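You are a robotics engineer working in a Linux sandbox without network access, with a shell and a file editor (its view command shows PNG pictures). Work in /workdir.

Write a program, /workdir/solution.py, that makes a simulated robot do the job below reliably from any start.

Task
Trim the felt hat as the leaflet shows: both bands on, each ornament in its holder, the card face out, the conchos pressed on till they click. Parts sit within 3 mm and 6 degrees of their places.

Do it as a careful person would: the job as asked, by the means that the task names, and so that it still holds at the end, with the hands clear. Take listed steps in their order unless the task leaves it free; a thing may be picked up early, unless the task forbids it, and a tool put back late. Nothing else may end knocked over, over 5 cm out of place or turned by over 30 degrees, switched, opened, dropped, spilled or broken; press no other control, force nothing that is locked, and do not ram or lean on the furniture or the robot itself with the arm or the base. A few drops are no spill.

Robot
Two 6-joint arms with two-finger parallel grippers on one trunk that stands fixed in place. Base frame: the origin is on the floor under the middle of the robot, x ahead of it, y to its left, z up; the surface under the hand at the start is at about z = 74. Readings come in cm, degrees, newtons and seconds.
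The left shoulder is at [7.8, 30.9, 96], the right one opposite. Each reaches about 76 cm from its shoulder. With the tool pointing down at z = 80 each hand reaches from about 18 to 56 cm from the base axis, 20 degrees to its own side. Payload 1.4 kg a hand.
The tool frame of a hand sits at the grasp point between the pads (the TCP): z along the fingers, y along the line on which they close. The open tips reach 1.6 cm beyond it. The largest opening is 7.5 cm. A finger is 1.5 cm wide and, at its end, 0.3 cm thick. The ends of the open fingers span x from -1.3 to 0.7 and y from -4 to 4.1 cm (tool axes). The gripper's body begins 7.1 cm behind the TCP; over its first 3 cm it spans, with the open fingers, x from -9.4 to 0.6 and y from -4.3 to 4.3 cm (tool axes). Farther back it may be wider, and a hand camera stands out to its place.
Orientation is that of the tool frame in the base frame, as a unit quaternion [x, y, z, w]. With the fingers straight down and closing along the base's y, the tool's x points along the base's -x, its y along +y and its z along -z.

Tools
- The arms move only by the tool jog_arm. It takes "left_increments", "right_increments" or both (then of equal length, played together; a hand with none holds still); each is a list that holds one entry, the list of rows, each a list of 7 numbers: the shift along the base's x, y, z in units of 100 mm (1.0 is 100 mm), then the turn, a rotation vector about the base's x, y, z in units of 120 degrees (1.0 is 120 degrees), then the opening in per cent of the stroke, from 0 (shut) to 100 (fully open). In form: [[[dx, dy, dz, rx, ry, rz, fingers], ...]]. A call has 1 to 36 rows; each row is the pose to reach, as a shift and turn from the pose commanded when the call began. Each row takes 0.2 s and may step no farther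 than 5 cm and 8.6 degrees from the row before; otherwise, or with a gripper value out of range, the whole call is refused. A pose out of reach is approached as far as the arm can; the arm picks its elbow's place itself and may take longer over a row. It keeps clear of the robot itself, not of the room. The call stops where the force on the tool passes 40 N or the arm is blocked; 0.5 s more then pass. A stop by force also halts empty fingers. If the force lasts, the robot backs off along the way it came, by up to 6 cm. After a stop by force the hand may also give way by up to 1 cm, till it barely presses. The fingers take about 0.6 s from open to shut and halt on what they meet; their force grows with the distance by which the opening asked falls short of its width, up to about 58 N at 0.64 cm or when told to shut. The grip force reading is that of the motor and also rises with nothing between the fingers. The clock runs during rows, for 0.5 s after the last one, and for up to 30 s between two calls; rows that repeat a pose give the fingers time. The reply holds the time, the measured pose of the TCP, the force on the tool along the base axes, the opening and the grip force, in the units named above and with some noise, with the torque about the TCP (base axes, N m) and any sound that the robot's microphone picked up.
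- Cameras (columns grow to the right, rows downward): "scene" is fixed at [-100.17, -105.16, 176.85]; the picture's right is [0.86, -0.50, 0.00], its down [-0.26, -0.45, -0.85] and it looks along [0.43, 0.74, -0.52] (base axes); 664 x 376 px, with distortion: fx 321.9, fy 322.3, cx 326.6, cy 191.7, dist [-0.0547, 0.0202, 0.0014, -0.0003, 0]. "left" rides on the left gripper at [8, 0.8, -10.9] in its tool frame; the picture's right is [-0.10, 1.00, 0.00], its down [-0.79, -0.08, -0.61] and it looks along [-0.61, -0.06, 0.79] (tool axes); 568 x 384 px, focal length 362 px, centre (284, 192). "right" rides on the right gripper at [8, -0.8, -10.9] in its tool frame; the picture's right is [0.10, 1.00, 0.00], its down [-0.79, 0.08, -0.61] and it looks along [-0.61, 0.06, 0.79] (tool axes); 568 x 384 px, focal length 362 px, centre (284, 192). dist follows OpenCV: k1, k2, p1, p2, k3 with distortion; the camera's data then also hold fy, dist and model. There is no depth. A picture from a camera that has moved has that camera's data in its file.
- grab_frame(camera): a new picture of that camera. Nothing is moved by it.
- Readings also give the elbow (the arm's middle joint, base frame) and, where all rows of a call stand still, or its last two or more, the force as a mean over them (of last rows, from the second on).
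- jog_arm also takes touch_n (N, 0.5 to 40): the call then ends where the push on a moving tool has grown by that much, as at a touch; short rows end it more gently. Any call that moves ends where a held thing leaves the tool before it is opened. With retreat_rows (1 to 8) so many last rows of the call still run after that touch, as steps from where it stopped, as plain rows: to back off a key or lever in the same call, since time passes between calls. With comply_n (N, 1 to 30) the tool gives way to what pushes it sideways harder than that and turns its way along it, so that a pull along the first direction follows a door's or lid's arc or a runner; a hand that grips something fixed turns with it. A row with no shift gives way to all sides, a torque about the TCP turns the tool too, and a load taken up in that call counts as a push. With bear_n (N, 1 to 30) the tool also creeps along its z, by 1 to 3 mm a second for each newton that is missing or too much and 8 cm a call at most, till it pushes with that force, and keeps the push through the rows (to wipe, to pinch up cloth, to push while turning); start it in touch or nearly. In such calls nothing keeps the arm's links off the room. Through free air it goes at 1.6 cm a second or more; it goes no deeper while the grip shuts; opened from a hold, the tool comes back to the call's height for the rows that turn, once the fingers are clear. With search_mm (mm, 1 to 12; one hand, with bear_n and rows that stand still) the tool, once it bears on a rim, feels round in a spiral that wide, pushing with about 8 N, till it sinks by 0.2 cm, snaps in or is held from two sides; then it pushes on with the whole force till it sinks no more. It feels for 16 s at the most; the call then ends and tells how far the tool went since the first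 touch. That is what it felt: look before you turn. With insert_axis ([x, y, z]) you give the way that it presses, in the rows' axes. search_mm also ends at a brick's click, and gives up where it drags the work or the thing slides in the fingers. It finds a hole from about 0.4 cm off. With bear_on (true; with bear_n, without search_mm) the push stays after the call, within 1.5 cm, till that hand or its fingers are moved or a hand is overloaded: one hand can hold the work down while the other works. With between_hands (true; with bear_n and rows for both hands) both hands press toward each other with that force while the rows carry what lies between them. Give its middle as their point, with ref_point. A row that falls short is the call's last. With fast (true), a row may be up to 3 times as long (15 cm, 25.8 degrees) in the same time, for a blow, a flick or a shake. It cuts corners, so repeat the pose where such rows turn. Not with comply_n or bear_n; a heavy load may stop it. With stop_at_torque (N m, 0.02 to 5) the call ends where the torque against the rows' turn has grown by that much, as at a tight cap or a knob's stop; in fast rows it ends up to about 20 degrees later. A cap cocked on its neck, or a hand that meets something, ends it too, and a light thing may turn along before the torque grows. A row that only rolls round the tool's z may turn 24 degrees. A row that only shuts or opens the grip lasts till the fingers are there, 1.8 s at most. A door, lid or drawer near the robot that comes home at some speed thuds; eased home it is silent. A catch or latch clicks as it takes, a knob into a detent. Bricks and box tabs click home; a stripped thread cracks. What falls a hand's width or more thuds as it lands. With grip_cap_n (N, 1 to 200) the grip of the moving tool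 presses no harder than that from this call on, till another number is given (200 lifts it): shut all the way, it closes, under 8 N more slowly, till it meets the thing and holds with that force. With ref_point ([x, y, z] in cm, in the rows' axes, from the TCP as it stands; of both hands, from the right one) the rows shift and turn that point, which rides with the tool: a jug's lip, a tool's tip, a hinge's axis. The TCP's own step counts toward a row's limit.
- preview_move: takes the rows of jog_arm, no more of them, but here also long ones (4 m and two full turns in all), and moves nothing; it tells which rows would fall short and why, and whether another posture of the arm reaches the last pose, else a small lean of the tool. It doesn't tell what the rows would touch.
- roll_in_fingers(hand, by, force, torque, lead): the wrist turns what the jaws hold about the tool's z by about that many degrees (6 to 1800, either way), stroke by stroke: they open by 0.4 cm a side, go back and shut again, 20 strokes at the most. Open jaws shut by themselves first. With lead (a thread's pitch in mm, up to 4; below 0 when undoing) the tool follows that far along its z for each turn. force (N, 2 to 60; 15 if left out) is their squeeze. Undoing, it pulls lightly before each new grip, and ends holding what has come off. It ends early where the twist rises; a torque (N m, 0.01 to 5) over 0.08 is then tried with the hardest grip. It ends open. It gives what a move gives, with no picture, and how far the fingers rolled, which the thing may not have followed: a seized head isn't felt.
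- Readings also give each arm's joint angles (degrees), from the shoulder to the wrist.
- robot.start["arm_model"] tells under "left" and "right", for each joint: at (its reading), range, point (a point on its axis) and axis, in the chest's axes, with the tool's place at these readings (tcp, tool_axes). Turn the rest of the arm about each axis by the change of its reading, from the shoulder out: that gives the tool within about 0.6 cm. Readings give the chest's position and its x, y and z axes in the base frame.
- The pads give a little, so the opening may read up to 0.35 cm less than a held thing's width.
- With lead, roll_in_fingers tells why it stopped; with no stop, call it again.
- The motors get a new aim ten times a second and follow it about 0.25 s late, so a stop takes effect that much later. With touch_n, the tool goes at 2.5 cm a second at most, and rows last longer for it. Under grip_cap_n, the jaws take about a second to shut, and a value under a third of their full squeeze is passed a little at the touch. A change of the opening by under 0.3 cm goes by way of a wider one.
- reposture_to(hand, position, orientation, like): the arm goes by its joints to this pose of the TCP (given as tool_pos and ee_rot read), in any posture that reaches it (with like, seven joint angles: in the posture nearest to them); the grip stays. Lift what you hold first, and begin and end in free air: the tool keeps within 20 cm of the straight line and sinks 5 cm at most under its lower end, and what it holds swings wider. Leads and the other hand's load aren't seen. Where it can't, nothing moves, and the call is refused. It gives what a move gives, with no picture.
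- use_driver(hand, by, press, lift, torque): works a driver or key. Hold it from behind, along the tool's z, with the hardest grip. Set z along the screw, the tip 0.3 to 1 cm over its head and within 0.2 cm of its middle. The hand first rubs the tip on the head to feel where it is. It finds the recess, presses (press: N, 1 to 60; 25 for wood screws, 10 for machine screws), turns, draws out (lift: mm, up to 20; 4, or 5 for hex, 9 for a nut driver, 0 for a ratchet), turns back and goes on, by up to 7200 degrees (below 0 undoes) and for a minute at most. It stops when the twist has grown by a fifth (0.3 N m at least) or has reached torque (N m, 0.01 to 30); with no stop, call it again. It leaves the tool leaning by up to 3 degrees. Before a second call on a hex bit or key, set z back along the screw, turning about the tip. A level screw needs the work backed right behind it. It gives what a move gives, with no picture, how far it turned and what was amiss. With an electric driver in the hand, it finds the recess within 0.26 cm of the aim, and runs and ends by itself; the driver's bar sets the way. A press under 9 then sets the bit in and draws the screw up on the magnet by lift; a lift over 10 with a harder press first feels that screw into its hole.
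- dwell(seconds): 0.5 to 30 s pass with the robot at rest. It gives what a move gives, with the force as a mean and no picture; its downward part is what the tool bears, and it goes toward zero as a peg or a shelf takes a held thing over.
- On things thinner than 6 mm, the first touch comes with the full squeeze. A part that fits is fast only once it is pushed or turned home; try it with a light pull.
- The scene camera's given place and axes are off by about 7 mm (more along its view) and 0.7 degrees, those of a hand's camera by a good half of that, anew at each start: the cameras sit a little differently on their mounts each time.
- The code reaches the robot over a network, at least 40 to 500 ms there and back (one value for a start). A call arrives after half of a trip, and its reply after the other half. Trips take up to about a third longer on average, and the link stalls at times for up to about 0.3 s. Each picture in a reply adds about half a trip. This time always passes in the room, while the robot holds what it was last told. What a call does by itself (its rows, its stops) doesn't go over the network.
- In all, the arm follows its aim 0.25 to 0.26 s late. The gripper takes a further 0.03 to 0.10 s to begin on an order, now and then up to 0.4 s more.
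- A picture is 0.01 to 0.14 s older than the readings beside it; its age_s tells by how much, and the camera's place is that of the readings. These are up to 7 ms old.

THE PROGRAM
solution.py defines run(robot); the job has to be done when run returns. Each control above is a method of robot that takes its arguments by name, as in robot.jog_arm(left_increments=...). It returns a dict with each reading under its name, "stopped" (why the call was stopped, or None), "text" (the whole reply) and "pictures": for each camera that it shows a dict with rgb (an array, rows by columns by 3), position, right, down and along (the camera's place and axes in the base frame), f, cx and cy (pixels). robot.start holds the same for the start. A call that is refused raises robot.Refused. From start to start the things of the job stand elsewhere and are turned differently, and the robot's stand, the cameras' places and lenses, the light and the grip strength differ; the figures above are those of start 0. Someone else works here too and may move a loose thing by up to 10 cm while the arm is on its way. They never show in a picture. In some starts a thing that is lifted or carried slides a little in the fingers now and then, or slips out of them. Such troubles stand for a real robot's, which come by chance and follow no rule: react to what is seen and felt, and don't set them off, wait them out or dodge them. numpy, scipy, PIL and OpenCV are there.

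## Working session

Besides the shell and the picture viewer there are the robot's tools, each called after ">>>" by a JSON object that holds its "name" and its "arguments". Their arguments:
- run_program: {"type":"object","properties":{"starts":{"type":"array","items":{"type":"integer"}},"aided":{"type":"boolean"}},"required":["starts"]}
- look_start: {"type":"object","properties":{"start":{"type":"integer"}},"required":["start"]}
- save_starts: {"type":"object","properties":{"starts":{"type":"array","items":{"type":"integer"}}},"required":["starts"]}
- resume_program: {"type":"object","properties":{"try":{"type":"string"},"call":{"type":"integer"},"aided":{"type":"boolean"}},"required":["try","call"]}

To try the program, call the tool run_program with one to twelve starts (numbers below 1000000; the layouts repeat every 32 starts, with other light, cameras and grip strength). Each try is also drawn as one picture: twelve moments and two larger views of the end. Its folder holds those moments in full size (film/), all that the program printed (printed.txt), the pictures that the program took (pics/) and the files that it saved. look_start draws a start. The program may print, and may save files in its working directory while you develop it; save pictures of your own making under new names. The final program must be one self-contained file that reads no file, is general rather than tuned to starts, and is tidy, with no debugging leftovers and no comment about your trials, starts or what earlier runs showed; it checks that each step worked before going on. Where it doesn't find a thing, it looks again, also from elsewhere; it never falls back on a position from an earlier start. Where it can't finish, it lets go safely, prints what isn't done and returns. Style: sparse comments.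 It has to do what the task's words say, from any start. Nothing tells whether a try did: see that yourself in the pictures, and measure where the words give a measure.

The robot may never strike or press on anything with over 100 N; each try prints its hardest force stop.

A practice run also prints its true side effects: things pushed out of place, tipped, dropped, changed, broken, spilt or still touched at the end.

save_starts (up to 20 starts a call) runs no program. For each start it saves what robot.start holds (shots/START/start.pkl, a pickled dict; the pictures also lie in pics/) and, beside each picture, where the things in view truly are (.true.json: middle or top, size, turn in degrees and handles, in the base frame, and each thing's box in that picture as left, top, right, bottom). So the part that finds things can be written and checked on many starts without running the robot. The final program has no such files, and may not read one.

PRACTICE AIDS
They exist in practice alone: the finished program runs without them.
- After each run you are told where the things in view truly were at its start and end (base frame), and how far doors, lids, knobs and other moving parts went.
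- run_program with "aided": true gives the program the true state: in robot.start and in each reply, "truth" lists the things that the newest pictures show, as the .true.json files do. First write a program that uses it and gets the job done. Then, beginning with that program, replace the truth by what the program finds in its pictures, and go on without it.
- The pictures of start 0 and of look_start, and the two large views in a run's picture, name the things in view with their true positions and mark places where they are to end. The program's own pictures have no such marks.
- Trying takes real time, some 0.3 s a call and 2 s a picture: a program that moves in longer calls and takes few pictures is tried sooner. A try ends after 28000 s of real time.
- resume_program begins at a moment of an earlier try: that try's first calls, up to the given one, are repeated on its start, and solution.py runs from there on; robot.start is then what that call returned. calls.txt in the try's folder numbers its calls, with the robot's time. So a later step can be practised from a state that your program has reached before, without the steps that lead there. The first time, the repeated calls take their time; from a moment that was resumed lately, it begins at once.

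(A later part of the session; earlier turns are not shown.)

```bash
cd /workdir; ls; ls runs | tail -8; cat tmp/m1.txt | tail -60; wc -l dev/src/*.py
```

```text
__pycache__
dev
pics
runs
sheet.py
shots
solution.py
start0
tmp
035_start250
035_start251
035_start252
035_start255
036_start224
036_start235
036_start244
036_start245
1 clock 939 cpu 24 | leat l 0.9, bead r 0.8, card 2.9, FAILED concho 1: a concho is out of reach, DRAG c2 l 8.4 [-11.  -3.] t48(90, 28, (48, 21.6)), c2 l 4.9 t38, relay 0.0, DRAG c3 l 2.3 [-8.  2.] t42(90, 0, (42, 18.900000000000002)), c3 l 3.1 t38, relay 0.8, star 1.2, heart 0.0, daisy 0.8, flower 0.4, red 1.8, teal 2.2, pheasant 1.6
2 clock 947 cpu 18 | leat r 0.5, bead r 0.8, card 3.1(y-0 t30 z5.2 tw0 sp0 l0), c1 l 0.0 t0, relay 0.8, c2 l 6.9 t20, relay 0.0, FAILED concho 2: there is no free way, relay 0.3, c3 l 0.0 t0, relay 0.0, star 0.0, heart 0.0, daisy 0.1, flower 0.2, red 0.1, teal 0.4, pheasant 0.4
3 clock 903 cpu 16 | leat r 0.0, bead r 0.8, card 4.5(y-0 t5 z5.2 tw0 sp0 l0), c1 l 0.0 t0, relay 1.9, c2 l 0.0 t0, relay 0.0, c3 r 0.5 t0, star 1.5, heart 0.9, daisy 0.1, flower 0.0, red 0.5, teal 0.2, pheasant 0.2
4 clock 959 cpu 28 | leat l 0.6, bead r 0.8, card 3.3(y-0 t25 z5.2 tw0 sp0 l0), c1 l 0.0 t0, relay 0.9, c2 l 0.0 t0, relay 0.0, c3 l 2.5 t30, relay 0.2, star 0.2, heart 0.0, daisy 0.1, flower 0.0, red 0.0, teal 0.1, pheasant 0.1
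5 clock 951 cpu 31 | leat l 1.0, bead r 0.8, card 3.7(y-0 t15 z5.2 tw0 sp0 l0), c1 l 0.0 t0, relay 1.2, c2 l 0.8 t10, relay 0.0, c3 l 0.3 t0, relay 0.0, star 0.5, heart 0.1, daisy 0.1, flower 0.0, red 0.0, teal 0.1, pheasant 0.1
6 clock 928 cpu 17 | leat l 5.2, bead r 0.8, card 4.3(y-0 t0 z5.2 tw0 sp0 l0), c1 l 2.1 t20, relay 1.5, c2 r 2.5 t0, c3 l 3.0 t38, relay 0.2, star 1.1, heart 0.6, daisy 0.1, flower 0.1, red 0.4, teal 0.1, pheasant 0.3
7 clock 945 cpu 40 | leat r 0.8, bead r 0.8, card 3.6(y-0 t15 z5.2 tw0 sp0 l0), c1 l 0.0 t0, relay 1.5, c2 l 1.0 t10, relay 0.3, c3 l 1.9 t20, relay 0.7, star 0.7, heart 0.2, daisy 0.1, flower 0.0, red 0.0, teal 0.1, pheasant 0.1
8 clock 897 cpu 30 | leat l 0.3, bead r 0.8, card 2.9, c1 l 0.0 t0, relay 0.8, c2 l 0.0 t0, relay 0.0, c3 r 0.6 t0, star 0.3, heart 0.0, daisy 0.1, flower 0.0, red 0.0, teal 0.1, pheasant 0.1
9 clock 918 cpu 40 | leat r 1.2, bead r 0.8, card 3.7(y-0 t15 z5.2 tw0 sp0 l0), c1 l 0.0 t0, relay 0.9, c2 l 0.0 t0, relay 0.0, DRAG c3 r 8.1 [ 2. -2.] t42(90, -15, (42, 18.900000000000002)), c3 r 1.8 t20, star 0.4, heart 0.0, daisy 0.1, flower 0.0, red 0.0, teal 0.1, pheasant 0.1
10 clock 899 cpu 14 | leat r 0.9, bead r 0.8, card 3.8(y-0 t10 z5.2 tw0 sp0 l0), c1 l 0.0 t0, relay 1.4, c2 l 0.0 t0, relay 0.0, c3 r 3.7 t20, star 0.8, heart 0.4, daisy 0.1, flower 0.0, red 0.0, teal 0.1, pheasant 0.1
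12 clock 920 cpu 15 | leat l 0.9, bead r 0.8, card 2.9, c1 l 0.8 t0, relay 0.8, c2 r 0.0 t0, c3 l 2.1 t10, relay 0.8, star 1.9, heart 0.0, daisy 1.5, flower 0.4, red 1.2, teal 1.1, pheasant 1.2
13 clock 897 cpu 15 | leat l 0.6, bead r 0.8, card 2.9, c1 l 2.0 t10, relay 0.8, c2 r 0.0 t0, c3 l 0.0 t0, relay 0.5, star 1.3, heart 0.0, daisy 0.5, flower 0.2, red 0.2, teal 0.4, pheasant 1.1
14 clock 962 cpu 16 | leat r 0.9, bead r 0.8, card 4.0(y-0 t5 z5.2 tw0 sp0 l0), c1 l 3.0 t38, relay 2.4, c2 l 2.5 t20, relay 0.7, c3 l 1.6 t20, relay 0.6, star 1.4, heart 0.9, daisy 0.2, flower 0.0, red 0.2, teal 0.1, pheasant 0.1
15 clock 971 cpu 14 | leat r 0.0, bead r 0.8, card 3.5(y-0 t30 z5.2 tw0 sp0 l0), c1 l 0.0 t0, relay 0.8, c2 l 5.7 t38, relay 0.0, c3 l 3.7 t38, relay 0.0, star 1.0, heart 0.0, daisy 0.7, flower 0.4, red 0.4, teal 1.5, pheasant 1.2
16 clock 946 cpu 18 | leat l 0.9, bead r 0.8, card 3.5(y-0 t20 z5.2 tw0 sp0 l0), c1 l 0.0 t0, relay 2.8, c2 l 1.6 t20, relay 2.6, c3 l 0.0 t0, relay 1.7, star 1.6, heart 0.0, daisy 0.1, flower 0.0, red 0.0, teal 0.1, pheasant 0.1
17 clock 918 cpu 13 | leat l 0.4, bead r 0.8, card 2.9, c1 l 0.0 t0, relay 0.8, c2 l 0.5 t0, relay 0.0, c3 r 0.0 t0, star 0.3, heart 0.0, daisy 0.1, flower 0.0, red 0.0, teal 0.1, pheasant 0.1
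18 clock 922 cpu 12 | leat r 0.0, bead r 0.8, card 4.5(y-0 t10 z5.2 tw0 sp0 l0), c1 l 1.5 t10, relay 0.8, c2 l 0.0 t0, relay 0.0, c3 r 3.5 t20, star 2.5, heart 0.0, daisy 0.8, flower 3.0, red 1.3, teal 2.4, pheasant 2.0
19 clock 946 cpu 14 | leat r 0.5, bead r 0.8, card 3.1(y-0 t30 z5.2 tw0 sp0 l0), c1 l 0.0 t0, relay 0.8, c2 l 0.0 t0, relay 0.0, c3 l 2.2 t20, relay 0.0, star 0.0, heart 0.0, daisy 0.1, flower 0.2, red 0.1, teal 0.3, pheasant 0.3
22 clock 697 cpu 9 | leat r 0.5, bead r 0.8, card 3.6(y-0 t15 z5.2 tw0 sp0 l0), star 5.8(y180 t25 z7.0 tw0 sp0 l0), heart 0.9, daisy 4.0(y180 t5 z6.9 tw0 sp-25 l0), flower 1.3, red 1.3, teal 3.6(y180 t15 z10.8 tw0 sp0 l0), pheasant 2.0
23 clock 917 cpu 16 | leat r 0.2, bead r 0.8, card 3.7(y-0 t15 z5.2 tw0 sp0 l0), c1 l 0.0 t0, relay 0.8, c2 l 0.0 t0, relay 0.0, c3 r 0.2 t0, star 0.8, heart 0.0, daisy 0.2, flower 0.4, red 0.2, teal 1.5, pheasant 0.6
24 clock 1012 cpu 15 | leat r 0.2, bead r 0.8, card 3.7(y-0 t15 z5.2 tw0 sp0 l0), c1 l 4.3 t38, relay 0.8, c2 l 3.8 t38, relay 0.0, c3 l 7.5 t38, relay 0.0, star 5.6(y180 t25 z7.0 tw0 sp0 l0), heart 0.9, daisy 3.7(y180 t10 z6.9 tw20 sp0 l0), pushhat r [-3.  3.], flower 0.6, red 1.4, teal 4.2(y-0 t20 z12.8 tw0 sp0 l0), pheasant 1.3
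25 clock 893 cpu 15 | leat r 0.9, bead r 0.8, card 3.9(y-0 t15 z5.2 tw0 sp0 l0), c1 r 0.8 t10, DRAG c2 l 1.7 [-6.  0.] t42(-90, 0, (42, 31.5)), c2 l 4.7 t38, relay 0.0, c3 r 0.0 t0, star 5.7(y180 t25 z7.0 tw0 sp0 l0), heart 0.9, daisy 3.0(y180 t5 z6.9 tw0 sp-25 l0), flower 1.2, red 2.2, teal 2.5, pheasant 1.7
26 clock 883 cpu 12 | leat r 0.5, bead r 0.8, card 3.3(y-0 t25 z5.2 tw0 sp0 l0), c1 l 0.0 t0, relay 0.8, c2 l 0.0 t0, relay 0.0, star 4.4(y180 t20 z7.0 tw0 sp0 l0), heart 0.6, daisy 1.9, flower 1.3, red 1.4, teal 3.2(y180 t15 z10.8 tw20 sp0 l0), pheasant 2.0
27 clock 888 cpu 11 | leat r 0.0, bead r 0.8, card 4.1(y-0 t5 z5.2 tw0 sp0 l0), c1 l 2.5 t30, relay 0.8, c2 l 5.6 t20, relay 0.3, star 3.3(y180 t15 z7.0 tw0 sp0 l0), heart 0.0, daisy 1.3, flower 2.3, red 1.2, teal 2.9, pheasant 3.4(y180 t10 z12.1 tw0 sp0 l4)
28 clock 867 cpu 13 | leat r 0.0, bead r 0.8, card 4.3(y-0 t0 z5.2 tw0 sp0 l0), c1 l 0.0 t0, relay 1.5, c2 l 3.0 t38, relay 0.2, star 1.1, heart 0.6, daisy 0.1, flower 0.1, red 0.4, teal 0.1, pheasant 0.3
29 clock 861 cpu 14 | leat l 0.5, bead r 1.2, card 2.9, c1 l 0.0 t0, relay 1.5, c2 l 0.0 t0, relay 0.6, star 1.9, heart 0.3, daisy 0.1, flower 0.0, red 0.0, teal 0.1, pheasant 0.1
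30 clock 912 cpu 15 | leat r 0.9, bead r 0.8, card 2.9, c1 l 0.0 t0, relay 0.8, c2 l 0.0 t0, relay 0.0, c3 r 0.8 t10, star 0.0, heart 0.0, daisy 0.1, flower 0.2, red 0.2, teal 0.3, pheasant 0.6
31 clock 960 cpu 17 | leat l 1.1, bead r 0.8, card 4.0(y-0 t5 z5.2 tw0 sp0 l0), c1 l 0.8 t0, relay 1.8, c2 l 2.4 t30, relay 0.1, c3 l 2.9 t10, relay 0.0, star 1.2, heart 0.8, daisy 0.1, flower 0.0, red 0.2, teal 0.1, pheasant 0.1
   124 dev/src/10_geom.py
   189 dev/src/20_models.py
   107 dev/src/25_shapes.py
    92 dev/src/30_vision.py
   296 dev/src/35_scene.py
    71 dev/src/37_tip.py
   300 dev/src/40_motion.py
   424 dev/src/50_job.py
   243 dev/src/55_ornament.py
   278 dev/src/60_concho.py
    74 dev/src/80_run.py
  2198 total
```

```bash
cd /workdir; grep -E "twist|squeeze|found hat" runs/036_start235/trace.txt | cut -c1-260 | head -90
```

```text
[26 95s] found hat [34.66 -4.89 74.  ] 4.72 | ((34.90 -4.80 79.60) 5.00 0 (74.00 85.20))
[63 119s] twist [  0.   0.   0.  -0.  -0. -65.] ((137.59 -90 15 0) (-42.41 90 15 0))
[69 140s] squeeze left 0 2 [ 0.07 -0.11  0.14] (-0.30 -0.90 2.20) ((34.90 -4.80 79.60) 5.00 0 (74.00 85.20))
[70 142s] squeeze right 0 2 [-0.24  0.17  0.16] (0.90 0.20 1.60) ((34.90 -4.80 79.60) 5.00 0 (74.00 85.20))
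[71 143s] squeeze left 0 1 [ 0.01  0.07 -0.  ] (-3.50 1.70 0.10) ((34.90 -4.80 79.60) 5.00 0 (74.00 85.20))
[72 144s] squeeze right 0 1 [0.13 0.11 0.28] (8.40 3.30 -1.20) ((34.90 -4.80 79.60) 5.00 0 (74.00 85.20))
[73 145s] squeeze left 0 -0.20 [0.04 0.02 0.  ] (-3.50 2.30 0.70) ((35.00 -4.80 79.60) 5.00 0 (74.00 85.20))
[74 145s] squeeze right 0 -0.20 [-0.11 -0.03  0.05] (7.30 3.80 -1.60) ((34.90 -4.70 79.60) 5.00 0 (74.00 85.20))
[75 146s] squeeze left 0.00 -1.30 [ 0.8  -0.7   0.18] (-5.70 4.00 3.00) ((35.00 -4.70 79.60) 5.00 0 (74.00 85.20))
[76 147s] squeeze right 0.00 -1.30 [-0.83  0.6  -0.01] (8.70 0.60 -0.70) ((35.00 -4.70 79.60) 5.00 0 (74.00 85.20))
[77 148s] squeeze left 0.10 -1.30 [ 0.91 -0.55  0.29] (-5.90 3.00 1.30) ((35.00 -4.50 79.60) 5.00 0 (74.00 85.20))
[78 149s] squeeze right 0.10 -1.30 [-1.    0.28 -0.18] (6.70 2.90 -1.90) ((34.90 -4.70 79.60) 4.00 0 (74.00 85.20))
[79 150s] squeeze left 0.20 -1.30 [ 1.03 -0.3   0.29] (-5.70 3.10 0.90) ((35.00 -4.60 79.60) 4.00 0 (74.00 85.20))
[80 150s] squeeze right 0.20 -1.30 [-1.03  0.29 -0.19] (6.30 2.20 -1.80) ((34.90 -4.70 79.60) 3.00 0 (74.00 85.20))
[81 151s] squeeze left 0.30 -1.30 [ 0.92 -0.42  0.26] (-5.60 3.40 0.20) ((35.10 -4.60 79.60) 1.00 0 (74.00 85.20))
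[82 152s] squeeze right 0.30 -1.30 [-1.02  0.25 -0.32] (6.40 1.30 -1.20) ((34.90 -4.70 79.60) 0.00 0 (74.00 85.20))
[83 153s] squeeze left 0.40 -1.30 [ 0.83 -0.53  0.27] (-5.40 2.10 0.50) ((35.00 -4.60 79.60) 0.00 0 (74.00 85.20))
[84 154s] squeeze right 0.40 -1.30 [-0.96  0.16 -0.28] (6.30 2.10 0.80) ((34.90 -4.60 79.60) -1.00 0 (74.00 85.20))
[85 155s] squeeze left 0.50 -1.30 [ 0.9  -0.49  0.27] (-5.20 2.40 -0.20) ((35.00 -4.50 79.60) -1.00 0 (74.00 85.20))
[86 156s] squeeze right 0.50 -1.30 [-0.81  0.2  -0.31] (5.30 0.30 -0.20) ((34.90 -4.60 79.60) -2.00 0 (74.00 85.20))
[87 156s] squeeze left 0.60 -1.30 [ 0.92 -0.56  0.24] (-6.10 3.10 0.70) ((35.10 -4.50 79.60) -3.00 0 (74.00 85.20))
[88 157s] squeeze right 0.60 -1.30 [-0.42  0.29 -0.19] (5.40 1.20 -0.60) ((35.10 -4.50 79.60) -3.00 0 (74.00 85.20))
[89 158s] squeeze left 0.70 -1.30 [ 0.79 -0.63  0.25] (-6.40 3.20 1.40) ((35.20 -4.50 79.60) -4.00 0 (74.00 85.20))
[90 159s] squeeze right 0.70 -1.30 [-0.6   0.13 -0.27] (4.30 1.20 0.20) ((35.10 -4.50 79.60) -5.00 0 (74.00 85.20))
[91 160s] squeeze left 0.80 -1.30 [ 0.75 -0.7   0.23] (-6.00 2.80 0.70) ((35.30 -4.50 79.60) -6.00 0 (74.00 85.20))
[92 160s] squeeze right 0.80 -1.30 [-0.01  0.41  0.06] (4.40 0.90 -1.90) ((35.40 -4.60 79.60) -6.00 0 (74.00 85.20))
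[93 161s] squeeze left 0.90 -1.30 [ 0.71 -0.7   0.19] (-6.20 3.50 0.90) ((35.60 -4.70 79.60) -7.00 0 (74.00 85.20))
[94 162s] squeeze right 0.90 -1.30 [0.01 0.29 0.01] (4.80 0.60 -1.70) ((35.70 -4.70 79.60) -8.00 0 (74.00 85.20))
[95 163s] squeeze left 1.00 -1.30 [ 0.77 -0.48  0.16] (-5.60 4.80 0.10) ((36.00 -4.90 79.60) -9.00 0 (74.00 85.20))
[96 164s] squeeze right 1.00 -1.30 [ 0.12  0.31 -0.08] (4.70 -0.70 -0.80) ((36.00 -5.00 79.60) -10.00 0 (74.00 85.20))
[97 165s] squeeze left 1 0 [-0.06 -0.1   0.2 ] (6.40 -3.50 -2.70) ((36.00 -5.00 79.60) -10.00 0 (74.00 85.20))
[98 165s] squeeze right 1 0 [-0.11  0.08 -0.04] (3.70 1.90 -0.90) ((36.00 -5.00 79.60) -10.00 0 (74.00 85.20))
[99 167s] squeeze left 1 2 [-0.   -0.09  0.03] (6.90 -3.20 -2.10) ((36.00 -5.00 79.60) -10.00 0 (74.00 85.20))
[100 168s] squeeze right 1 2 [-0.09  0.06 -0.11] (4.60 1.70 -1.30) ((36.00 -5.00 79.60) -10.00 0 (74.00 85.20))
[108 186s] found hat [35.82 -5.1  74.  ] -9.82 | ((36.00 -5.00 79.60) -10.00 0 (74.00 85.20))
[135 194s] twist [ -0.91   0.16  -0.    -0.    -0.   -65.  ] ((151.92 -90 15 0) (-28.08 90 15 0))
[141 214s] squeeze left 0 2 [ 0.03 -0.08  0.13] (-1.10 -0.90 2.30) ((36.00 -5.00 79.60) -10.00 0 (74.00 85.20))
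[142 216s] squeeze right 0 2 [-0.02  0.17  0.29] (0.60 1.50 2.20) ((36.00 -5.00 79.60) -10.00 0 (74.00 85.20))
[143 217s] squeeze left 0 1 [-0.1   0.03 -0.05] (-3.10 1.80 0.50) ((36.00 -5.00 79.60) -10.00 0 (74.00 85.20))
[144 218s] squeeze right 0 1 [0.23 0.29 0.38] (7.60 3.80 -2.30) ((36.00 -5.00 79.60) -10.00 0 (74.00 85.20))
[145 218s] squeeze left 0 -0.20 [ 0.08 -0.03  0.09] (-4.30 2.30 1.10) ((36.00 -5.00 79.60) -10.00 0 (74.00 85.20))
[146 219s] squeeze right 0 -0.20 [ 0.06  0.05 -0.02] (9.00 3.70 -0.50) ((36.00 -4.90 79.60) -9.00 0 (74.00 85.20))
[147 220s] squeeze left 0.00 -1.30 [ 0.88 -0.71  0.2 ] (-5.90 3.70 2.10) ((36.00 -5.00 79.60) -9.00 0 (74.00 85.20))
[148 221s] squeeze right 0.00 -1.30 [-0.74  0.63 -0.05] (10.80 1.00 -0.60) ((36.00 -5.00 79.60) -9.00 0 (74.00 85.20))
[149 222s] squeeze left 0.10 -1.30 [ 1.04 -0.48  0.34] (-5.30 4.10 0.90) ((36.00 -4.80 79.60) -10.00 0 (74.00 85.20))
[150 222s] squeeze right 0.10 -1.30 [-1.01  0.41 -0.17] (8.50 3.30 -0.60) ((35.90 -5.00 79.60) -11.00 0 (74.00 85.20))
[151 224s] squeeze left 0.20 -1.30 [ 1.03 -0.33  0.32] (-5.50 3.40 0.50) ((36.00 -4.90 79.60) -12.00 0 (74.00 85.20))
[152 224s] squeeze right 0.20 -1.30 [-1.    0.36 -0.27] (7.00 2.50 0.00) ((35.80 -5.00 79.60) -13.00 0 (74.00 85.20))
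[153 225s] squeeze left 0.30 -1.30 [ 0.85 -0.41  0.32] (-4.40 2.80 0.70) ((36.00 -4.90 79.60) -14.00 0 (74.00 85.20))
[154 226s] squeeze right 0.30 -1.30 [-0.85  0.4  -0.35] (6.80 0.80 0.00) ((35.70 -4.90 79.60) -15.00 0 (74.00 85.20))
[155 227s] squeeze left 0.40 -1.30 [ 0.89 -0.46  0.32] (-5.60 2.80 -0.10) ((35.80 -4.90 79.60) -16.00 0 (74.00 85.20))
[156 228s] squeeze right 0.40 -1.30 [-0.84  0.33 -0.41] (6.90 0.30 -0.40) ((35.60 -4.90 79.60) -17.00 0 (74.00 85.20))
[157 228s] squeeze left 0.50 -1.30 [ 0.8  -0.46  0.31] (-6.60 3.00 1.20) ((35.70 -4.80 79.60) -18.00 0 (74.00 85.20))
[158 229s] squeeze right 0.50 -1.30 [-0.37  0.41 -0.26] (5.80 0.70 -0.10) ((35.60 -4.80 79.60) -18.00 0 (74.00 85.20))
[159 230s] squeeze left 0.60 -1.30 [ 0.84 -0.49  0.24] (-6.30 2.90 0.20) ((35.70 -4.80 79.60) -19.00 0 (74.00 85.20))
[160 231s] squeeze right 0.60 -1.30 [-0.48  0.29 -0.28] (5.30 0.80 0.30) ((35.60 -4.80 79.60) -19.00 0 (74.00 85.20))
[161 231s] squeeze left 0.70 -1.30 [ 0.82 -0.48  0.22] (-5.60 3.70 0.70) ((35.70 -4.70 79.60) -20.00 0 (74.00 85.20))
[162 232s] squeeze right 0.70 -1.30 [0.31 0.34 0.05] (4.00 0.20 -1.60) ((35.70 -4.70 79.60) -20.00 0 (74.00 85.20))
[163 233s] squeeze left 0.80 -1.30 [ 0.6  -0.46  0.15] (-6.20 3.30 0.40) ((35.90 -4.80 79.60) -21.00 0 (74.00 85.20))
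[164 234s] squeeze right 0.80 -1.30 [ 0.22  0.27 -0.04] (4.70 0.00 -0.90) ((35.90 -4.80 79.60) -21.00 0 (74.00 85.20))
[165 235s] squeeze left 0.90 -1.30 [ 0.62 -0.51  0.19] (-5.80 3.10 1.20) ((36.10 -4.90 79.60) -22.00 0 (74.00 85.20))
[166 235s] squeeze right 0.90 -1.30 [ 0.36  0.22 -0.07] (5.20 0.20 -1.00) ((36.10 -4.90 79.60) -22.00 0 (74.00 85.20))
[167 236s] squeeze left 1.00 -1.30 [ 0.57 -0.47  0.13] (-6.70 2.60 0.50) ((36.30 -5.00 79.60) -22.00 0 (74.00 85.20))
[168 237s] squeeze right 1.00 -1.30 [ 0.32  0.15 -0.04] (4.30 0.60 -1.10) ((36.30 -5.00 79.60) -22.00 0 (74.00 85.20))
[169 238s] squeeze left 1 0 [-0.03 -0.01  0.15] (6.60 -3.30 -2.00) ((36.30 -5.00 79.60) -22.00 0 (74.00 85.20))
[170 239s] squeeze right 1 0 [-0.02 -0.   -0.1 ] (4.80 2.50 -0.60) ((36.30 -5.00 79.60) -22.00 0 (74.00 85.20))
[171 240s] squeeze left 1 2 [ 0.13 -0.07  0.12] (5.00 -2.60 -1.10) ((36.30 -5.00 79.60) -22.00 0 (74.00 85.20))
[172 241s] squeeze right 1 2 [ 0.04  0.13 -0.02] (4.00 2.40 -1.30) ((36.30 -5.00 79.60) -22.00 0 (74.00 85.20))
[180 259s] found hat [36.17 -5.08 74.  ] -22.48 | ((36.30 -5.00 79.60) -22.00 0 (74.00 85.20))
[208 267s] twist [ -1.4    0.26   0.    -0.    -0.   -65.  ] ((164.82 -90 15 0) (-15.18 90 15 0))
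[214 287s] squeeze left 0 2 [ 0.27 -0.02  0.28] (1.70 -0.10 1.60) ((36.30 -5.00 79.60) -22.00 0 (74.00 85.20))
[215 289s] squeeze right 0 2 [0.05 0.14 0.21] (-0.50 -0.10 2.60) ((36.30 -5.00 79.60) -22.00 0 (74.00 85.20))
[216 290s] squeeze left 0 1 [-0.12  0.11 -0.04] (-3.30 2.20 1.60) ((36.30 -5.00 79.60) -22.00 0 (74.00 85.20))
[217 290s] squeeze right 0 1 [0.29 0.22 0.35] (9.80 2.60 -2.00) ((36.30 -5.00 79.60) -22.00 0 (74.00 85.20))
[218 291s] squeeze left 0 -0.20 [ 0.16 -0.04 -0.02] (-4.70 2.00 0.80) ((36.30 -5.00 79.60) -22.00 0 (74.00 85.20))
[219 292s] squeeze right 0 -0.20 [0.14 0.15 0.01] (7.80 3.60 -1.30) ((36.30 -5.00 79.60) -22.00 0 (74.00 85.20))
[220 293s] squeeze left 0.00 -1.30 [ 0.87 -0.64  0.13] (-5.60 4.40 1.90) ((36.40 -5.00 79.60) -22.00 0 (74.00 85.20))
[221 294s] squeeze right 0.00 -1.30 [-0.71  0.69  0.02] (9.70 1.00 -0.50) ((36.40 -5.00 79.60) -22.00 0 (74.00 85.20))
[222 295s] squeeze left 0.10 -1.30 [ 1.02 -0.34  0.2 ] (-5.40 3.10 1.10) ((36.50 -4.90 79.60) -22.00 0 (74.00 85.20))
[223 295s] squeeze right 0.10 -1.30 [-0.92  0.53 -0.08] (7.70 1.10 -0.30) ((36.20 -5.00 79.60) -24.00 0 (74.00 85.20))
[224 297s] squeeze left 0.20 -1.30 [ 1.05 -0.32  0.16] (-5.40 3.00 0.30) ((36.40 -4.90 79.60) -25.00 0 (74.00 85.20))
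[225 297s] squeeze right 0.20 -1.30 [-1.06  0.5  -0.15] (8.10 2.80 -0.20) ((36.10 -5.10 79.60) -27.00 0 (74.00 85.20))
[226 298s] squeeze left 0.30 -1.30 [ 0.87 -0.34  0.26] (-4.90 4.00 1.20) ((36.20 -5.00 79.60) -28.00 0 (74.00 85.20))
[227 299s] squeeze right 0.30 -1.30 [-1.1   0.5  -0.21] (7.10 0.60 0.30) ((36.10 -5.10 79.60) -29.00 0 (74.00 85.20))
[228 300s] squeeze left 0.40 -1.30 [ 0.8  -0.43  0.22] (-5.30 3.40 0.30) ((36.20 -4.90 79.60) -30.00 0 (74.00 85.20))
[229 300s] squeeze right 0.40 -1.30 [-0.99  0.5  -0.29] (6.60 1.90 -0.40) ((35.90 -5.00 79.60) -31.00 0 (74.00 85.20))
[230 301s] squeeze left 0.50 -1.30 [ 0.69 -0.49  0.2 ] (-6.20 2.90 1.80) ((35.90 -4.90 79.60) -32.00 0 (74.00 85.20))
[231 302s] squeeze right 0.50 -1.30 [-0.9   0.43 -0.33] (6.00 0.20 0.20) ((35.70 -4.90 79.60) -33.00 0 (74.00 85.20))
[232 303s] squeeze left 0.60 -1.30 [ 0.68 -0.54  0.17] (-5.30 3.50 -0.20) ((35.80 -4.80 79.60) -33.00 0 (74.00 85.20))
[233 304s] squeeze right 0.60 -1.30 [-0.63  0.28 -0.24] (5.60 0.10 -0.40) ((35.50 -4.70 79.60) -35.00 0 (74.00 85.20))
```

```bash
cd /workdir; cat dev/src/10_geom.py dev/src/40_motion.py
```

```text
"""Trim the felt hat: both bands, the card, three conchos, three picks, the feathers and the flower.

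Lengths are in cm and angles in degrees. Each thing has an edge model. One Kalman filter fits these
to the hand cameras' pictures, and with them the arms' joint offsets and the cameras' mounts.
"""
import itertools
from collections import Counter

import cv2
import numpy as np
from scipy.sparse.csgraph import dijkstra
from scipy.spatial.transform import Rotation

TABLE = 74.0
HANDS = ('left', 'right')
DOWN = np.diag([-1.0, 1, -1, 1])


# ---------------------------------------------------------------- frames

def shift(x=0.0, y=0.0, z=0.0):
    T = np.eye(4)
    T[:3, 3] = x, y, z
    return T


def turn(axis, angle):
    i, j = {'x': (1, 2), 'y': (2, 0), 'z': (0, 1)}[axis]
    c, s = np.cos(np.radians(angle)), np.sin(np.radians(angle))
    T = np.eye(4)
    T[i, i], T[i, j], T[j, i], T[j, j] = c, -s, s, c
    return T


def frame(R, p):
    T = shift(*p)
    T[:3, :3] = R
    return T


def screw(d):
    return frame(cv2.Rodrigues(np.radians(d[3:]))[0], d[:3])


def gap(A, B):
    """Shift and rotation vector from pose B to pose A, in the axes that both are given in."""
    return np.r_[A[:3, 3] - B[:3, 3], Rotation.from_matrix(A[:3, :3] @ B[:3, :3].T).as_rotvec(degrees=True)]


def moved(T, d):
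    return shift(*(T[:3, 3] + d[:3])) @ screw(np.r_[0, 0, 0, d[3:]]) @ frame(T[:3, :3], (0, 0, 0))


def inv(T):
    return frame(T[:3, :3].T, -T[:3, :3].T @ T[:3, 3])


def carry(T, P):
    return np.asarray(P) @ T[:3, :3].T + T[:3, 3]


def unit(v):
    return v / (np.linalg.norm(v, axis=-1, keepdims=True) + 1e-12)


def heading(T):
    return np.degrees(np.arctan2(T[1, 0], T[0, 0]))


def wrap(angle):
    return (angle + 180) % 360 - 180


def flat(x, y, z, yaw):
    return shift(x, y, z) @ turn('z', yaw)


def aim(p, yaw=0.0, pitch=0.0):
    """A tool pose pointing down; its camera looks along yaw, and pitch lifts the fingers that way."""
    return flat(*p, yaw) @ turn('y', -pitch) @ DOWN


# ---------------------------------------------------------------- arm

BASE = {'left': np.array([6.0, 30, 96]), 'right': np.array([6.0, -30, 96])}
UPPER, FORE, BEND, WRIST = 26.4, np.hypot(24.5, 6), np.degrees(np.arctan2(6, 24.5)), 7.4
HAND = np.array([4.4, 0, 16.63])
LOWEST = np.array([-69, -88, 22, -88, -88, -118])
HIGHEST = np.array([69, 118, 172, 88, 88, 118])


def links(hand, q):
    """Frames of the shoulder, the elbow, the two wrist joints and the tool."""
    shoulder = flat(*BASE[hand], q[0]) @ shift(x=2) @ turn('y', q[1])
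    elbow = shoulder @ shift(z=UPPER) @ turn('y', q[2])
    wrist = elbow @ turn('y', -BEND) @ shift(z=FORE) @ turn('y', BEND + q[3])
    palm = wrist @ shift(z=WRIST) @ turn('y', -180) @ turn('x', q[4]) @ turn('z', q[5]) @ DOWN
    return shoulder, elbow, wrist, palm, palm @ shift(*HAND)


def forward(hand, q):
    return links(hand, q)[-1]


def inverse(hand, T):
    palm = T[:3, 3] - T[:3, :3] @ HAND - BASE[hand]
    swing = np.degrees(np.arctan2(palm[1], palm[0]))
    R = (turn('z', -swing) @ T @ DOWN)[:3, :3]
    pitch, roll, spin = np.degrees([np.arctan2(R[0, 2], R[2, 2]), np.arcsin(np.clip(-R[1, 2], -1, 1)),
                                    np.arctan2(R[1, 0], R[1, 1])])
    x = np.hypot(*palm[:2]) - 2 + WRIST * np.sin(np.radians(pitch))
    z = palm[2] + WRIST * np.cos(np.radians(pitch))
    cosine = (x * x + z * z - UPPER ** 2 - FORE ** 2) / (2 * UPPER * FORE)
    if abs(cosine) > 1:
        return None
    bend = np.arccos(cosine)
    lift = np.degrees(np.arctan2(x, z) - np.arctan2(FORE * np.sin(bend), UPPER + FORE * np.cos(bend)))
    fold = np.degrees(bend) + BEND
    return np.array([swing, lift, fold, pitch + 180 - lift - fold, roll, spin])


def slack(q):
    return -99 if q is None else min((q - LOWEST).min(), (HIGHEST - q).min())


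# ---------------------------------------------------------------- motion

STROKE = 7.5
TIPS = 1.3 * UP
JITTER = np.array([0.13, 0.18, 0.18, 0.14, 0.12, 0.15])
FINGER = np.array([(0.5, 0.15, 1.22, 0.2), (-0.4, 0.15, 1.2, 0.2), (0.5, 0.2, 0.4, 0.25), (-1.1, 0.2, 0.4, 0.25),
                   (0.5, 0.3, -0.8, 0.3), (-0.7, 0.3, -0.8, 0.3), (-1.9, 0.3, -0.8, 0.3),
                   (0.3, 0.55, -2.5, 0.5), (-1.6, 0.5, -2.5, 0.5), (-3.4, 0.45, -2.5, 0.45),
                   (0, 1.1, -4.4, 0.8), (-2.8, 1, -4.4, 0.8), (-5.6, 0.9, -4.3, 0.7),
                   (-0.3, 1.5, -6, 1.1), (-4.4, 1.5, -6, 1.1), (-8.5, 1.5, -6, 1.1)])
PALM = np.array([(x, y, -8.6, 1.5) for x in (-8, -4.4, -0.9) for y in (-2.9, 0, 2.9)]
                + [(-4.4, 0, -12, 3.2), (-4.4, 0, -16.6, 3.5), (3.5, 0, -12.5, 2), (8.6, 0, -11.8, 2.7)])


class Failed(Exception):
    pass


class Hopeless(Failed):
    """A failure that another try would not mend."""


class Moved(Failed):
    def __init__(self, name):
        super().__init__(f'the {name} is not where it was')
        self.name = name


class Dropped(Failed):
    def __init__(self, name):
        super().__init__(f'the {name} slipped out of the fingers')
        self.name = name


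def friction(q):
    return np.array([0.35, 0.82 + 0.85 * np.sin(np.radians(q[1])), 0.76, 0.66, 0.58, 0.6])


class Arm:
    def __init__(self, robot, scene, hand):
        self.robot, self.scene, self.hand = robot, scene, hand
        self.heard, self.grip, self.origin = '', 0, None
        self.read(robot.start)
        scene.trust_start(hand)
        self.sent, self.asked = self.reading, self.opening
        self.bias, self.trim, self.adrift = np.zeros(6), 0.8, False
        self.picture = self.develop(robot.start)

    def read(self, reply):
        self.reply = reply
        self.heard += str(reply.get('heard', ''))
        self.reading = frame(Rotation.from_quat(reply[self.hand + '_ee_rot']).as_matrix(), reply[self.hand + '_tool_pos'])
        self.opening = reply[self.hand + '_grip_width']
        self.q = inverse(self.hand, self.reading)
        self.scene.advance(self.hand, self.q)

    def develop(self, reply):
        return Picture(self.hand, reply['pictures'][self.hand], self.q, self.opening)

    def look(self):
        """Take a picture and fit the things in it. Returns (found, expected) edge points by name."""
        reply = self.robot.grab_frame(camera=self.hand)
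        self.heard += str(reply.get('heard', ''))
        self.picture = self.develop(reply)
        self.seen = self.scene.watch(self.picture)
        return self.seen

    @property
    def tool(self):
        self.scene.joints[self.hand] = self.q
        return self.scene[self.hand]

    @property
    def load(self):
        return next((name for name, holder in self.scene.bearer.items() if holder == self.hand), None)

    def joints_for(self, T):
        q = inverse(self.hand, inv(self.scene.value[self.hand, 'stand']) @ T)
        return None if q is None else q - self.scene.error(self.hand)

    def eased(self, T, most=12, point=(0, 0, 0)):
        """A pose, leant about a point of the tool toward the shoulder if the wrist is too far off otherwise."""
        def ease(pose):
            q = self.joints_for(pose)
            return -99 if q is None else min(slack(q) - 4, q[2] - 35, 0)

        axis, at = np.cross(unit((T[:3, 3] - BASE[self.hand]) * (1, 1, 0)), UP), shift(*point)
        return max((moved(T @ at, np.r_[0, 0, 0, angle * axis]) @ inv(at) for angle in np.linspace(0, most, 4)), key=ease) if ease(T) else T

    def rows(self, poses):
        fingers = float(np.clip(100 * self.asked / STROKE, 0, 100))
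        return {self.hand + '_increments': [[[*np.round(gap(T, self.sent) / (10, 10, 10, 120, 120, 120), 7).tolist(), fingers] for T in poses]]}

    def allows(self, T, opening=STROKE):
        """Whether the robot agrees that the tool gets there; it is asked only near its body, and judges by the present opening."""
        q = self.joints_for(T)
        if q[2] < 125 and (T[0, 3] > 31 or T[2, 3] > 93):
            return True
        if self.asked > opening + 0.2:
            self.set_fingers(opening)
        raised = np.array([0.6 * q[0], 0, 100, 80, 0, q[5]])
        poses = [forward(self.hand, joints) for joints in ((self.q + raised) / 2, raised, (raised + 4 * q) / 5, q + (0, -1, 2, -1, 0, 0))]
        return "robot's body" not in self.robot.preview_move(**self.rows(poses))['text']

    def play(self, poses, opening=None, **options):
        """Command these poses, one a row. Returns why the robot stopped early, or None."""
        self.asked = self.asked if opening is None else opening
        steps = []
        for last, T in zip([self.sent, *poses], poses):
            d = gap(T, last)
            n = int(max(np.linalg.norm(d[:3]) / 4.5, np.linalg.norm(d[3:]) / 8)) + 1
            steps += [moved(last, d * k / n) for k in range(1, n)] + [T]
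        for k in range(0, len(steps), 36):
            self.read(self.robot.jog_arm(**self.rows(steps[k:k + 36]), **options))
            self.sent = steps[k:k + 36][-1]
            stop = self.reply['stopped'] or ('short' in self.reply['text'] and 'a row fell short')
            if stop:
                self.anchor()
            if self.load and self.asked == 0 and (self.opening < 0.5 * self.grip - 0.04 or 'left the' in str(stop)):
                name = self.load
                self.scene.hand_over(name, None, np.zeros(6))
                raise Dropped(name)
            if stop:
                return stop
        return None

    def anchor(self):
        """After a stop the arm's command is unknown, so it is sent to the pose in which it stands."""
        self.sent, self.trim, self.adrift = self.reading, 0.9, False
        position, orientation, joints = (self.reply[f'{self.hand}_{key}'] for key in ('tool_pos', 'ee_rot', 'joint angles'))
        try:
            self.read(self.robot.reposture_to(hand=self.hand, position=position, orientation=orientation, like=joints))
        except self.robot.Refused:
            self.adrift = True

    def follow(self, path, pace=1.0, free=True):
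        """Run along a joint path. Each joint's command leads by its friction and by a bias that is learnt in free air."""
        poses, last = [], self.q
        for q in path:
            speed = max(np.linalg.norm(gap(forward(self.hand, q), forward(self.hand, last))[:3]) / 2.2, np.abs(q - last).max() / 6)
            n = int(speed / pace) + 1
            lead = self.bias + friction(q) * np.clip((q - last) / 0.05, -1, 1)
            poses += [forward(self.hand, last + (q - last) * k / n + lead) for k in range(1, n + 1)]
            last = q
        stop = self.play(poses + poses[-1:] * min(2, len(poses) - 1))
        if free and not stop:
            self.bias = np.clip(self.bias + self.trim * np.clip(last - self.q, -1.2 * self.trim, 1.2 * self.trim), -2, 2)
            self.trim = max(0.25, 0.7 * self.trim)
        return stop

    def straight(self, start, goal):
        d = gap(goal, start)
        n = int(max(np.linalg.norm(d[:3]), np.linalg.norm(d[3:]) / 4)) + 1
        path = [self.joints_for(moved(start, d * k / n)) for k in range(1, n + 1)]
        return path if min(map(slack, path)) > 0.5 else None

    def slide(self, goal, pace=0.6, free=True):
        path = self.straight(self.tool, goal)
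        if path is None:
            raise Failed('a place is out of reach')
        return self.follow(path, pace, free)

    def withdraw(self, way, pace=0.4):
        """Move the tool, or what it holds, along a vector as far as the arm reaches."""
        start, point = self.tool, self.scene.value[self.load][:3, 3] if self.load else TIPS
        for part in np.arange(1, 0.1, -0.1):
            goal = self.eased(shift(*part * way) @ start, min(12, 3 * np.linalg.norm(way)), point)
            if path := self.straight(start, goal):
                self.follow(path, pace)
                if carry(goal - self.tool, point) @ unit(way) > 0.7:
                    self.follow(path[-1:], pace)
                return

    def set_fingers(self, opening, **options):
        return self.play([self.sent] * 2, opening, **options)

    def jacobian(self, point):
        """Shift and turn of a point of the tool for a degree of each joint."""
        at, q = shift(*point), self.q + self.scene.error(self.hand)
        return np.array([gap(forward(self.hand, q + 0.01 * e) @ at, forward(self.hand, q) @ at) / 0.01 for e in np.eye(6)]).T

    def nudge(self, goal, point=(0, 0, 0), free=True):
        """One small step that brings a point of the tool to its goal, by as few joints as will do: each adds jitter."""
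        weight = np.array([1, 1, 0.6, 0.06, 0.06, 0.06])
        J, options = self.jacobian(point) * weight[:, None], []
        want = gap(goal @ shift(*point), self.tool @ shift(*point)) * weight
        for used in itertools.product((0, 1), repeat=6):
            part = J * used
            change = np.linalg.solve(part.T @ part + 3e-4 * np.eye(6), part.T @ want)
            options.append((np.sum((J @ change - want) ** 2) + 0.7 * np.sum((part * JITTER) ** 2), change))
        return self.follow([self.q + min(options, key=lambda option: option[0])[1]], free=free)

    def settle(self, goal, point=(0, 0, 0), tolerance=0.1, tries=4):
        for _ in range(tries):
            left = gap(goal @ shift(*point), self.tool @ shift(*point))
            if np.linalg.norm(left * (1, 1, 0.5, 0.04, 0.04, 0.04)) < tolerance:
                break
            self.nudge(goal, point)

    def clearance(self, joints, opening, cargo=None, skip=(), low=0):
        """The least distance between the arm, with what it carries, and the room, for each posture.

        Fingertips that are meant to come down near a surface count as so much higher (low).
        """
        points = []
        for q, width in zip(joints, np.broadcast_to(opening, len(joints))):
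            finger = FINGER + (0, width / 2, 0, 0)
            balls = np.vstack([finger, finger * (1, -1, 1, 1), PALM] + ([] if cargo is None else [cargo]))
            _, elbow, wrist, _, tool = self.scene.links(self.hand, q)
            points.append(np.r_[carry(tool, balls[:, :3]) + np.outer(balls[:, 2] > 0, low * UP), np.linspace(wrist[:3, 3], elbow[:3, 3], 6)])
        return (self.scene.distance(np.array(points), skip) - np.r_[balls[:, 3], [3.4] * 6]).min(1)

    def cargo(self):
        if self.load:
            balls = KINDS[self.load].balls
            return np.c_[carry(self.scene.value[self.load], balls[:, :3]), balls[:, 3]]

    def waypoints(self, T, count, rng):
        """Postures above and behind a pose."""
        stops = []
        for k in range(count):
            inward = (BASE[self.hand] - T[:3, 3]) * (1, 1, 0) * rng.uniform(0, 0.4) * (k % 3 == 1)
            q = self.joints_for(shift(*inward + rng.normal(0, 2 * k / count, 3) + (0, 0, rng.uniform(1, 16))) @ T)
            if k % 3 == 2 or slack(q) < 3:
                lift = rng.uniform(3, 35)
                q = self.joints_for(T) + (0, -lift, lift * rng.uniform(0, 1.2), 0, 0, 0) + rng.normal(0, (4, 0, 0, 15, 8, 12))
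            if slack(q) > 3 and q[2] < 130:
                stops.append(q)
        return stops

    def route(self, goal, opening):
        """A short joint path through free air, from a road map whose legs are tested as they are needed."""
        end = self.joints_for(goal)
        if slack(end) < 0.5:
            raise Failed('a place is out of reach')
        cargo, rng = self.cargo(), np.random.default_rng(0)
        room, ends = self.clearance([self.q, end], opening, cargo), np.array([self.tool[:3, 3], goal[:3, 3]])

        def free(path):
            places = np.array([self.scene.links(self.hand, q)[-1, :3, 3] for q in path])
            wanted = np.minimum(2.2, (room + 0.25 * np.linalg.norm(places[:, None] - ends, axis=2)).min(1) - 0.3)
            return self.clearance(path, opening, cargo) > wanted

        for count in (0, 18, 60, 150):
            nodes = np.array([self.q, end, *self.waypoints(self.tool, count, rng), *self.waypoints(goal, count, rng)])
            nodes = nodes[np.r_[True, True, free(nodes)[2:]]]
            lengths = np.abs((nodes[:, None] - nodes) * (1, 1, 1, 0.6, 0.6, 0.3)).max(2) + 4
            tested = set()
            while len(tested) < 400 and (before := dijkstra(lengths, False, 1, True)[1])[0] >= 0:
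                way = [0]
                while way[-1] != 1:
                    way.append(before[way[-1]])
                for a, b in sorted(set(map(tuple, np.sort([way[:-1], way[1:]], 0).T)) - tested):
                    tested.add((a, b))
                    if not free(np.linspace(nodes[a], nodes[b], int(lengths[a, b] / 1.5) + 1)[1:-1]).all():
                        lengths[a, b] = lengths[b, a] = 0
                        break
                else:
                    return nodes[way[1:]]
        raise Failed('there is no free way')

    def travel(self, goal, opening=None):
        """Go to a pose through free air. Fingers that are to open wider do so on arrival."""
        if self.adrift:
            self.anchor()
        if opening is not None and opening < self.asked - 0.2:
            self.set_fingers(opening)
        corners = self.route(goal, self.opening)
        self.trim = max(self.trim, 0.5)
        stop = self.follow([q for q in corners for _ in range(2)][:-1], pace=0.7 if self.load else 1.0)
        if stop and np.abs(self.q - corners[-1]).max() > 3:
            raise Failed(f'the {self.hand} arm stopped on its way: {stop}')
        if opening is not None and opening > self.asked + 0.2:
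            self.set_fingers(opening)

    def bearing(self, point):
        return np.degrees(np.arctan2(*(point - BASE[self.hand])[1::-1]))

    def gaze(self, target, distance, yaw, tilt):
        """The tool pose whose camera sees the target above the fingers, along yaw and tilted from the vertical."""
        T = aim((0, 0, 0), yaw, tilt - 26)
        return shift(*(target - distance * aim((0, 0, 0), yaw, tilt)[:3, 2] - (T @ MOUNT[self.hand])[:3, 3])) @ T

    def view(self, target, yaws, tilt=35, distance=22, skip=(), floor=TABLE):
        """Look at a point from a free place, along one of the yaws (the first is best). Returns None if there is none."""
        options = []
        for (k, yaw), lean, more in itertools.product(enumerate(yaws), (0, -10, 10, -20, 20), (0, 4, 9, 16)):
            T = self.gaze(target, distance + more, yaw, tilt + lean)
            if slack(self.joints_for(T)) > 5 and T[2, 3] > floor:
                options.append((k + abs(lean) / 12 + more / 5, T))
        opening = self.opening if self.load else STROKE
        for _, T in sorted(options, key=lambda option: option[0]):
            if (self.clearance([self.joints_for(T)], opening, self.cargo())[0] > 2
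                    and self.scene.clear_line((T @ MOUNT[self.hand])[:3, 3], target, skip) and self.allows(T)):
                try:
                    self.travel(T, None if self.load else STROKE)
                except Failed:
                    continue
                return self.look()
```

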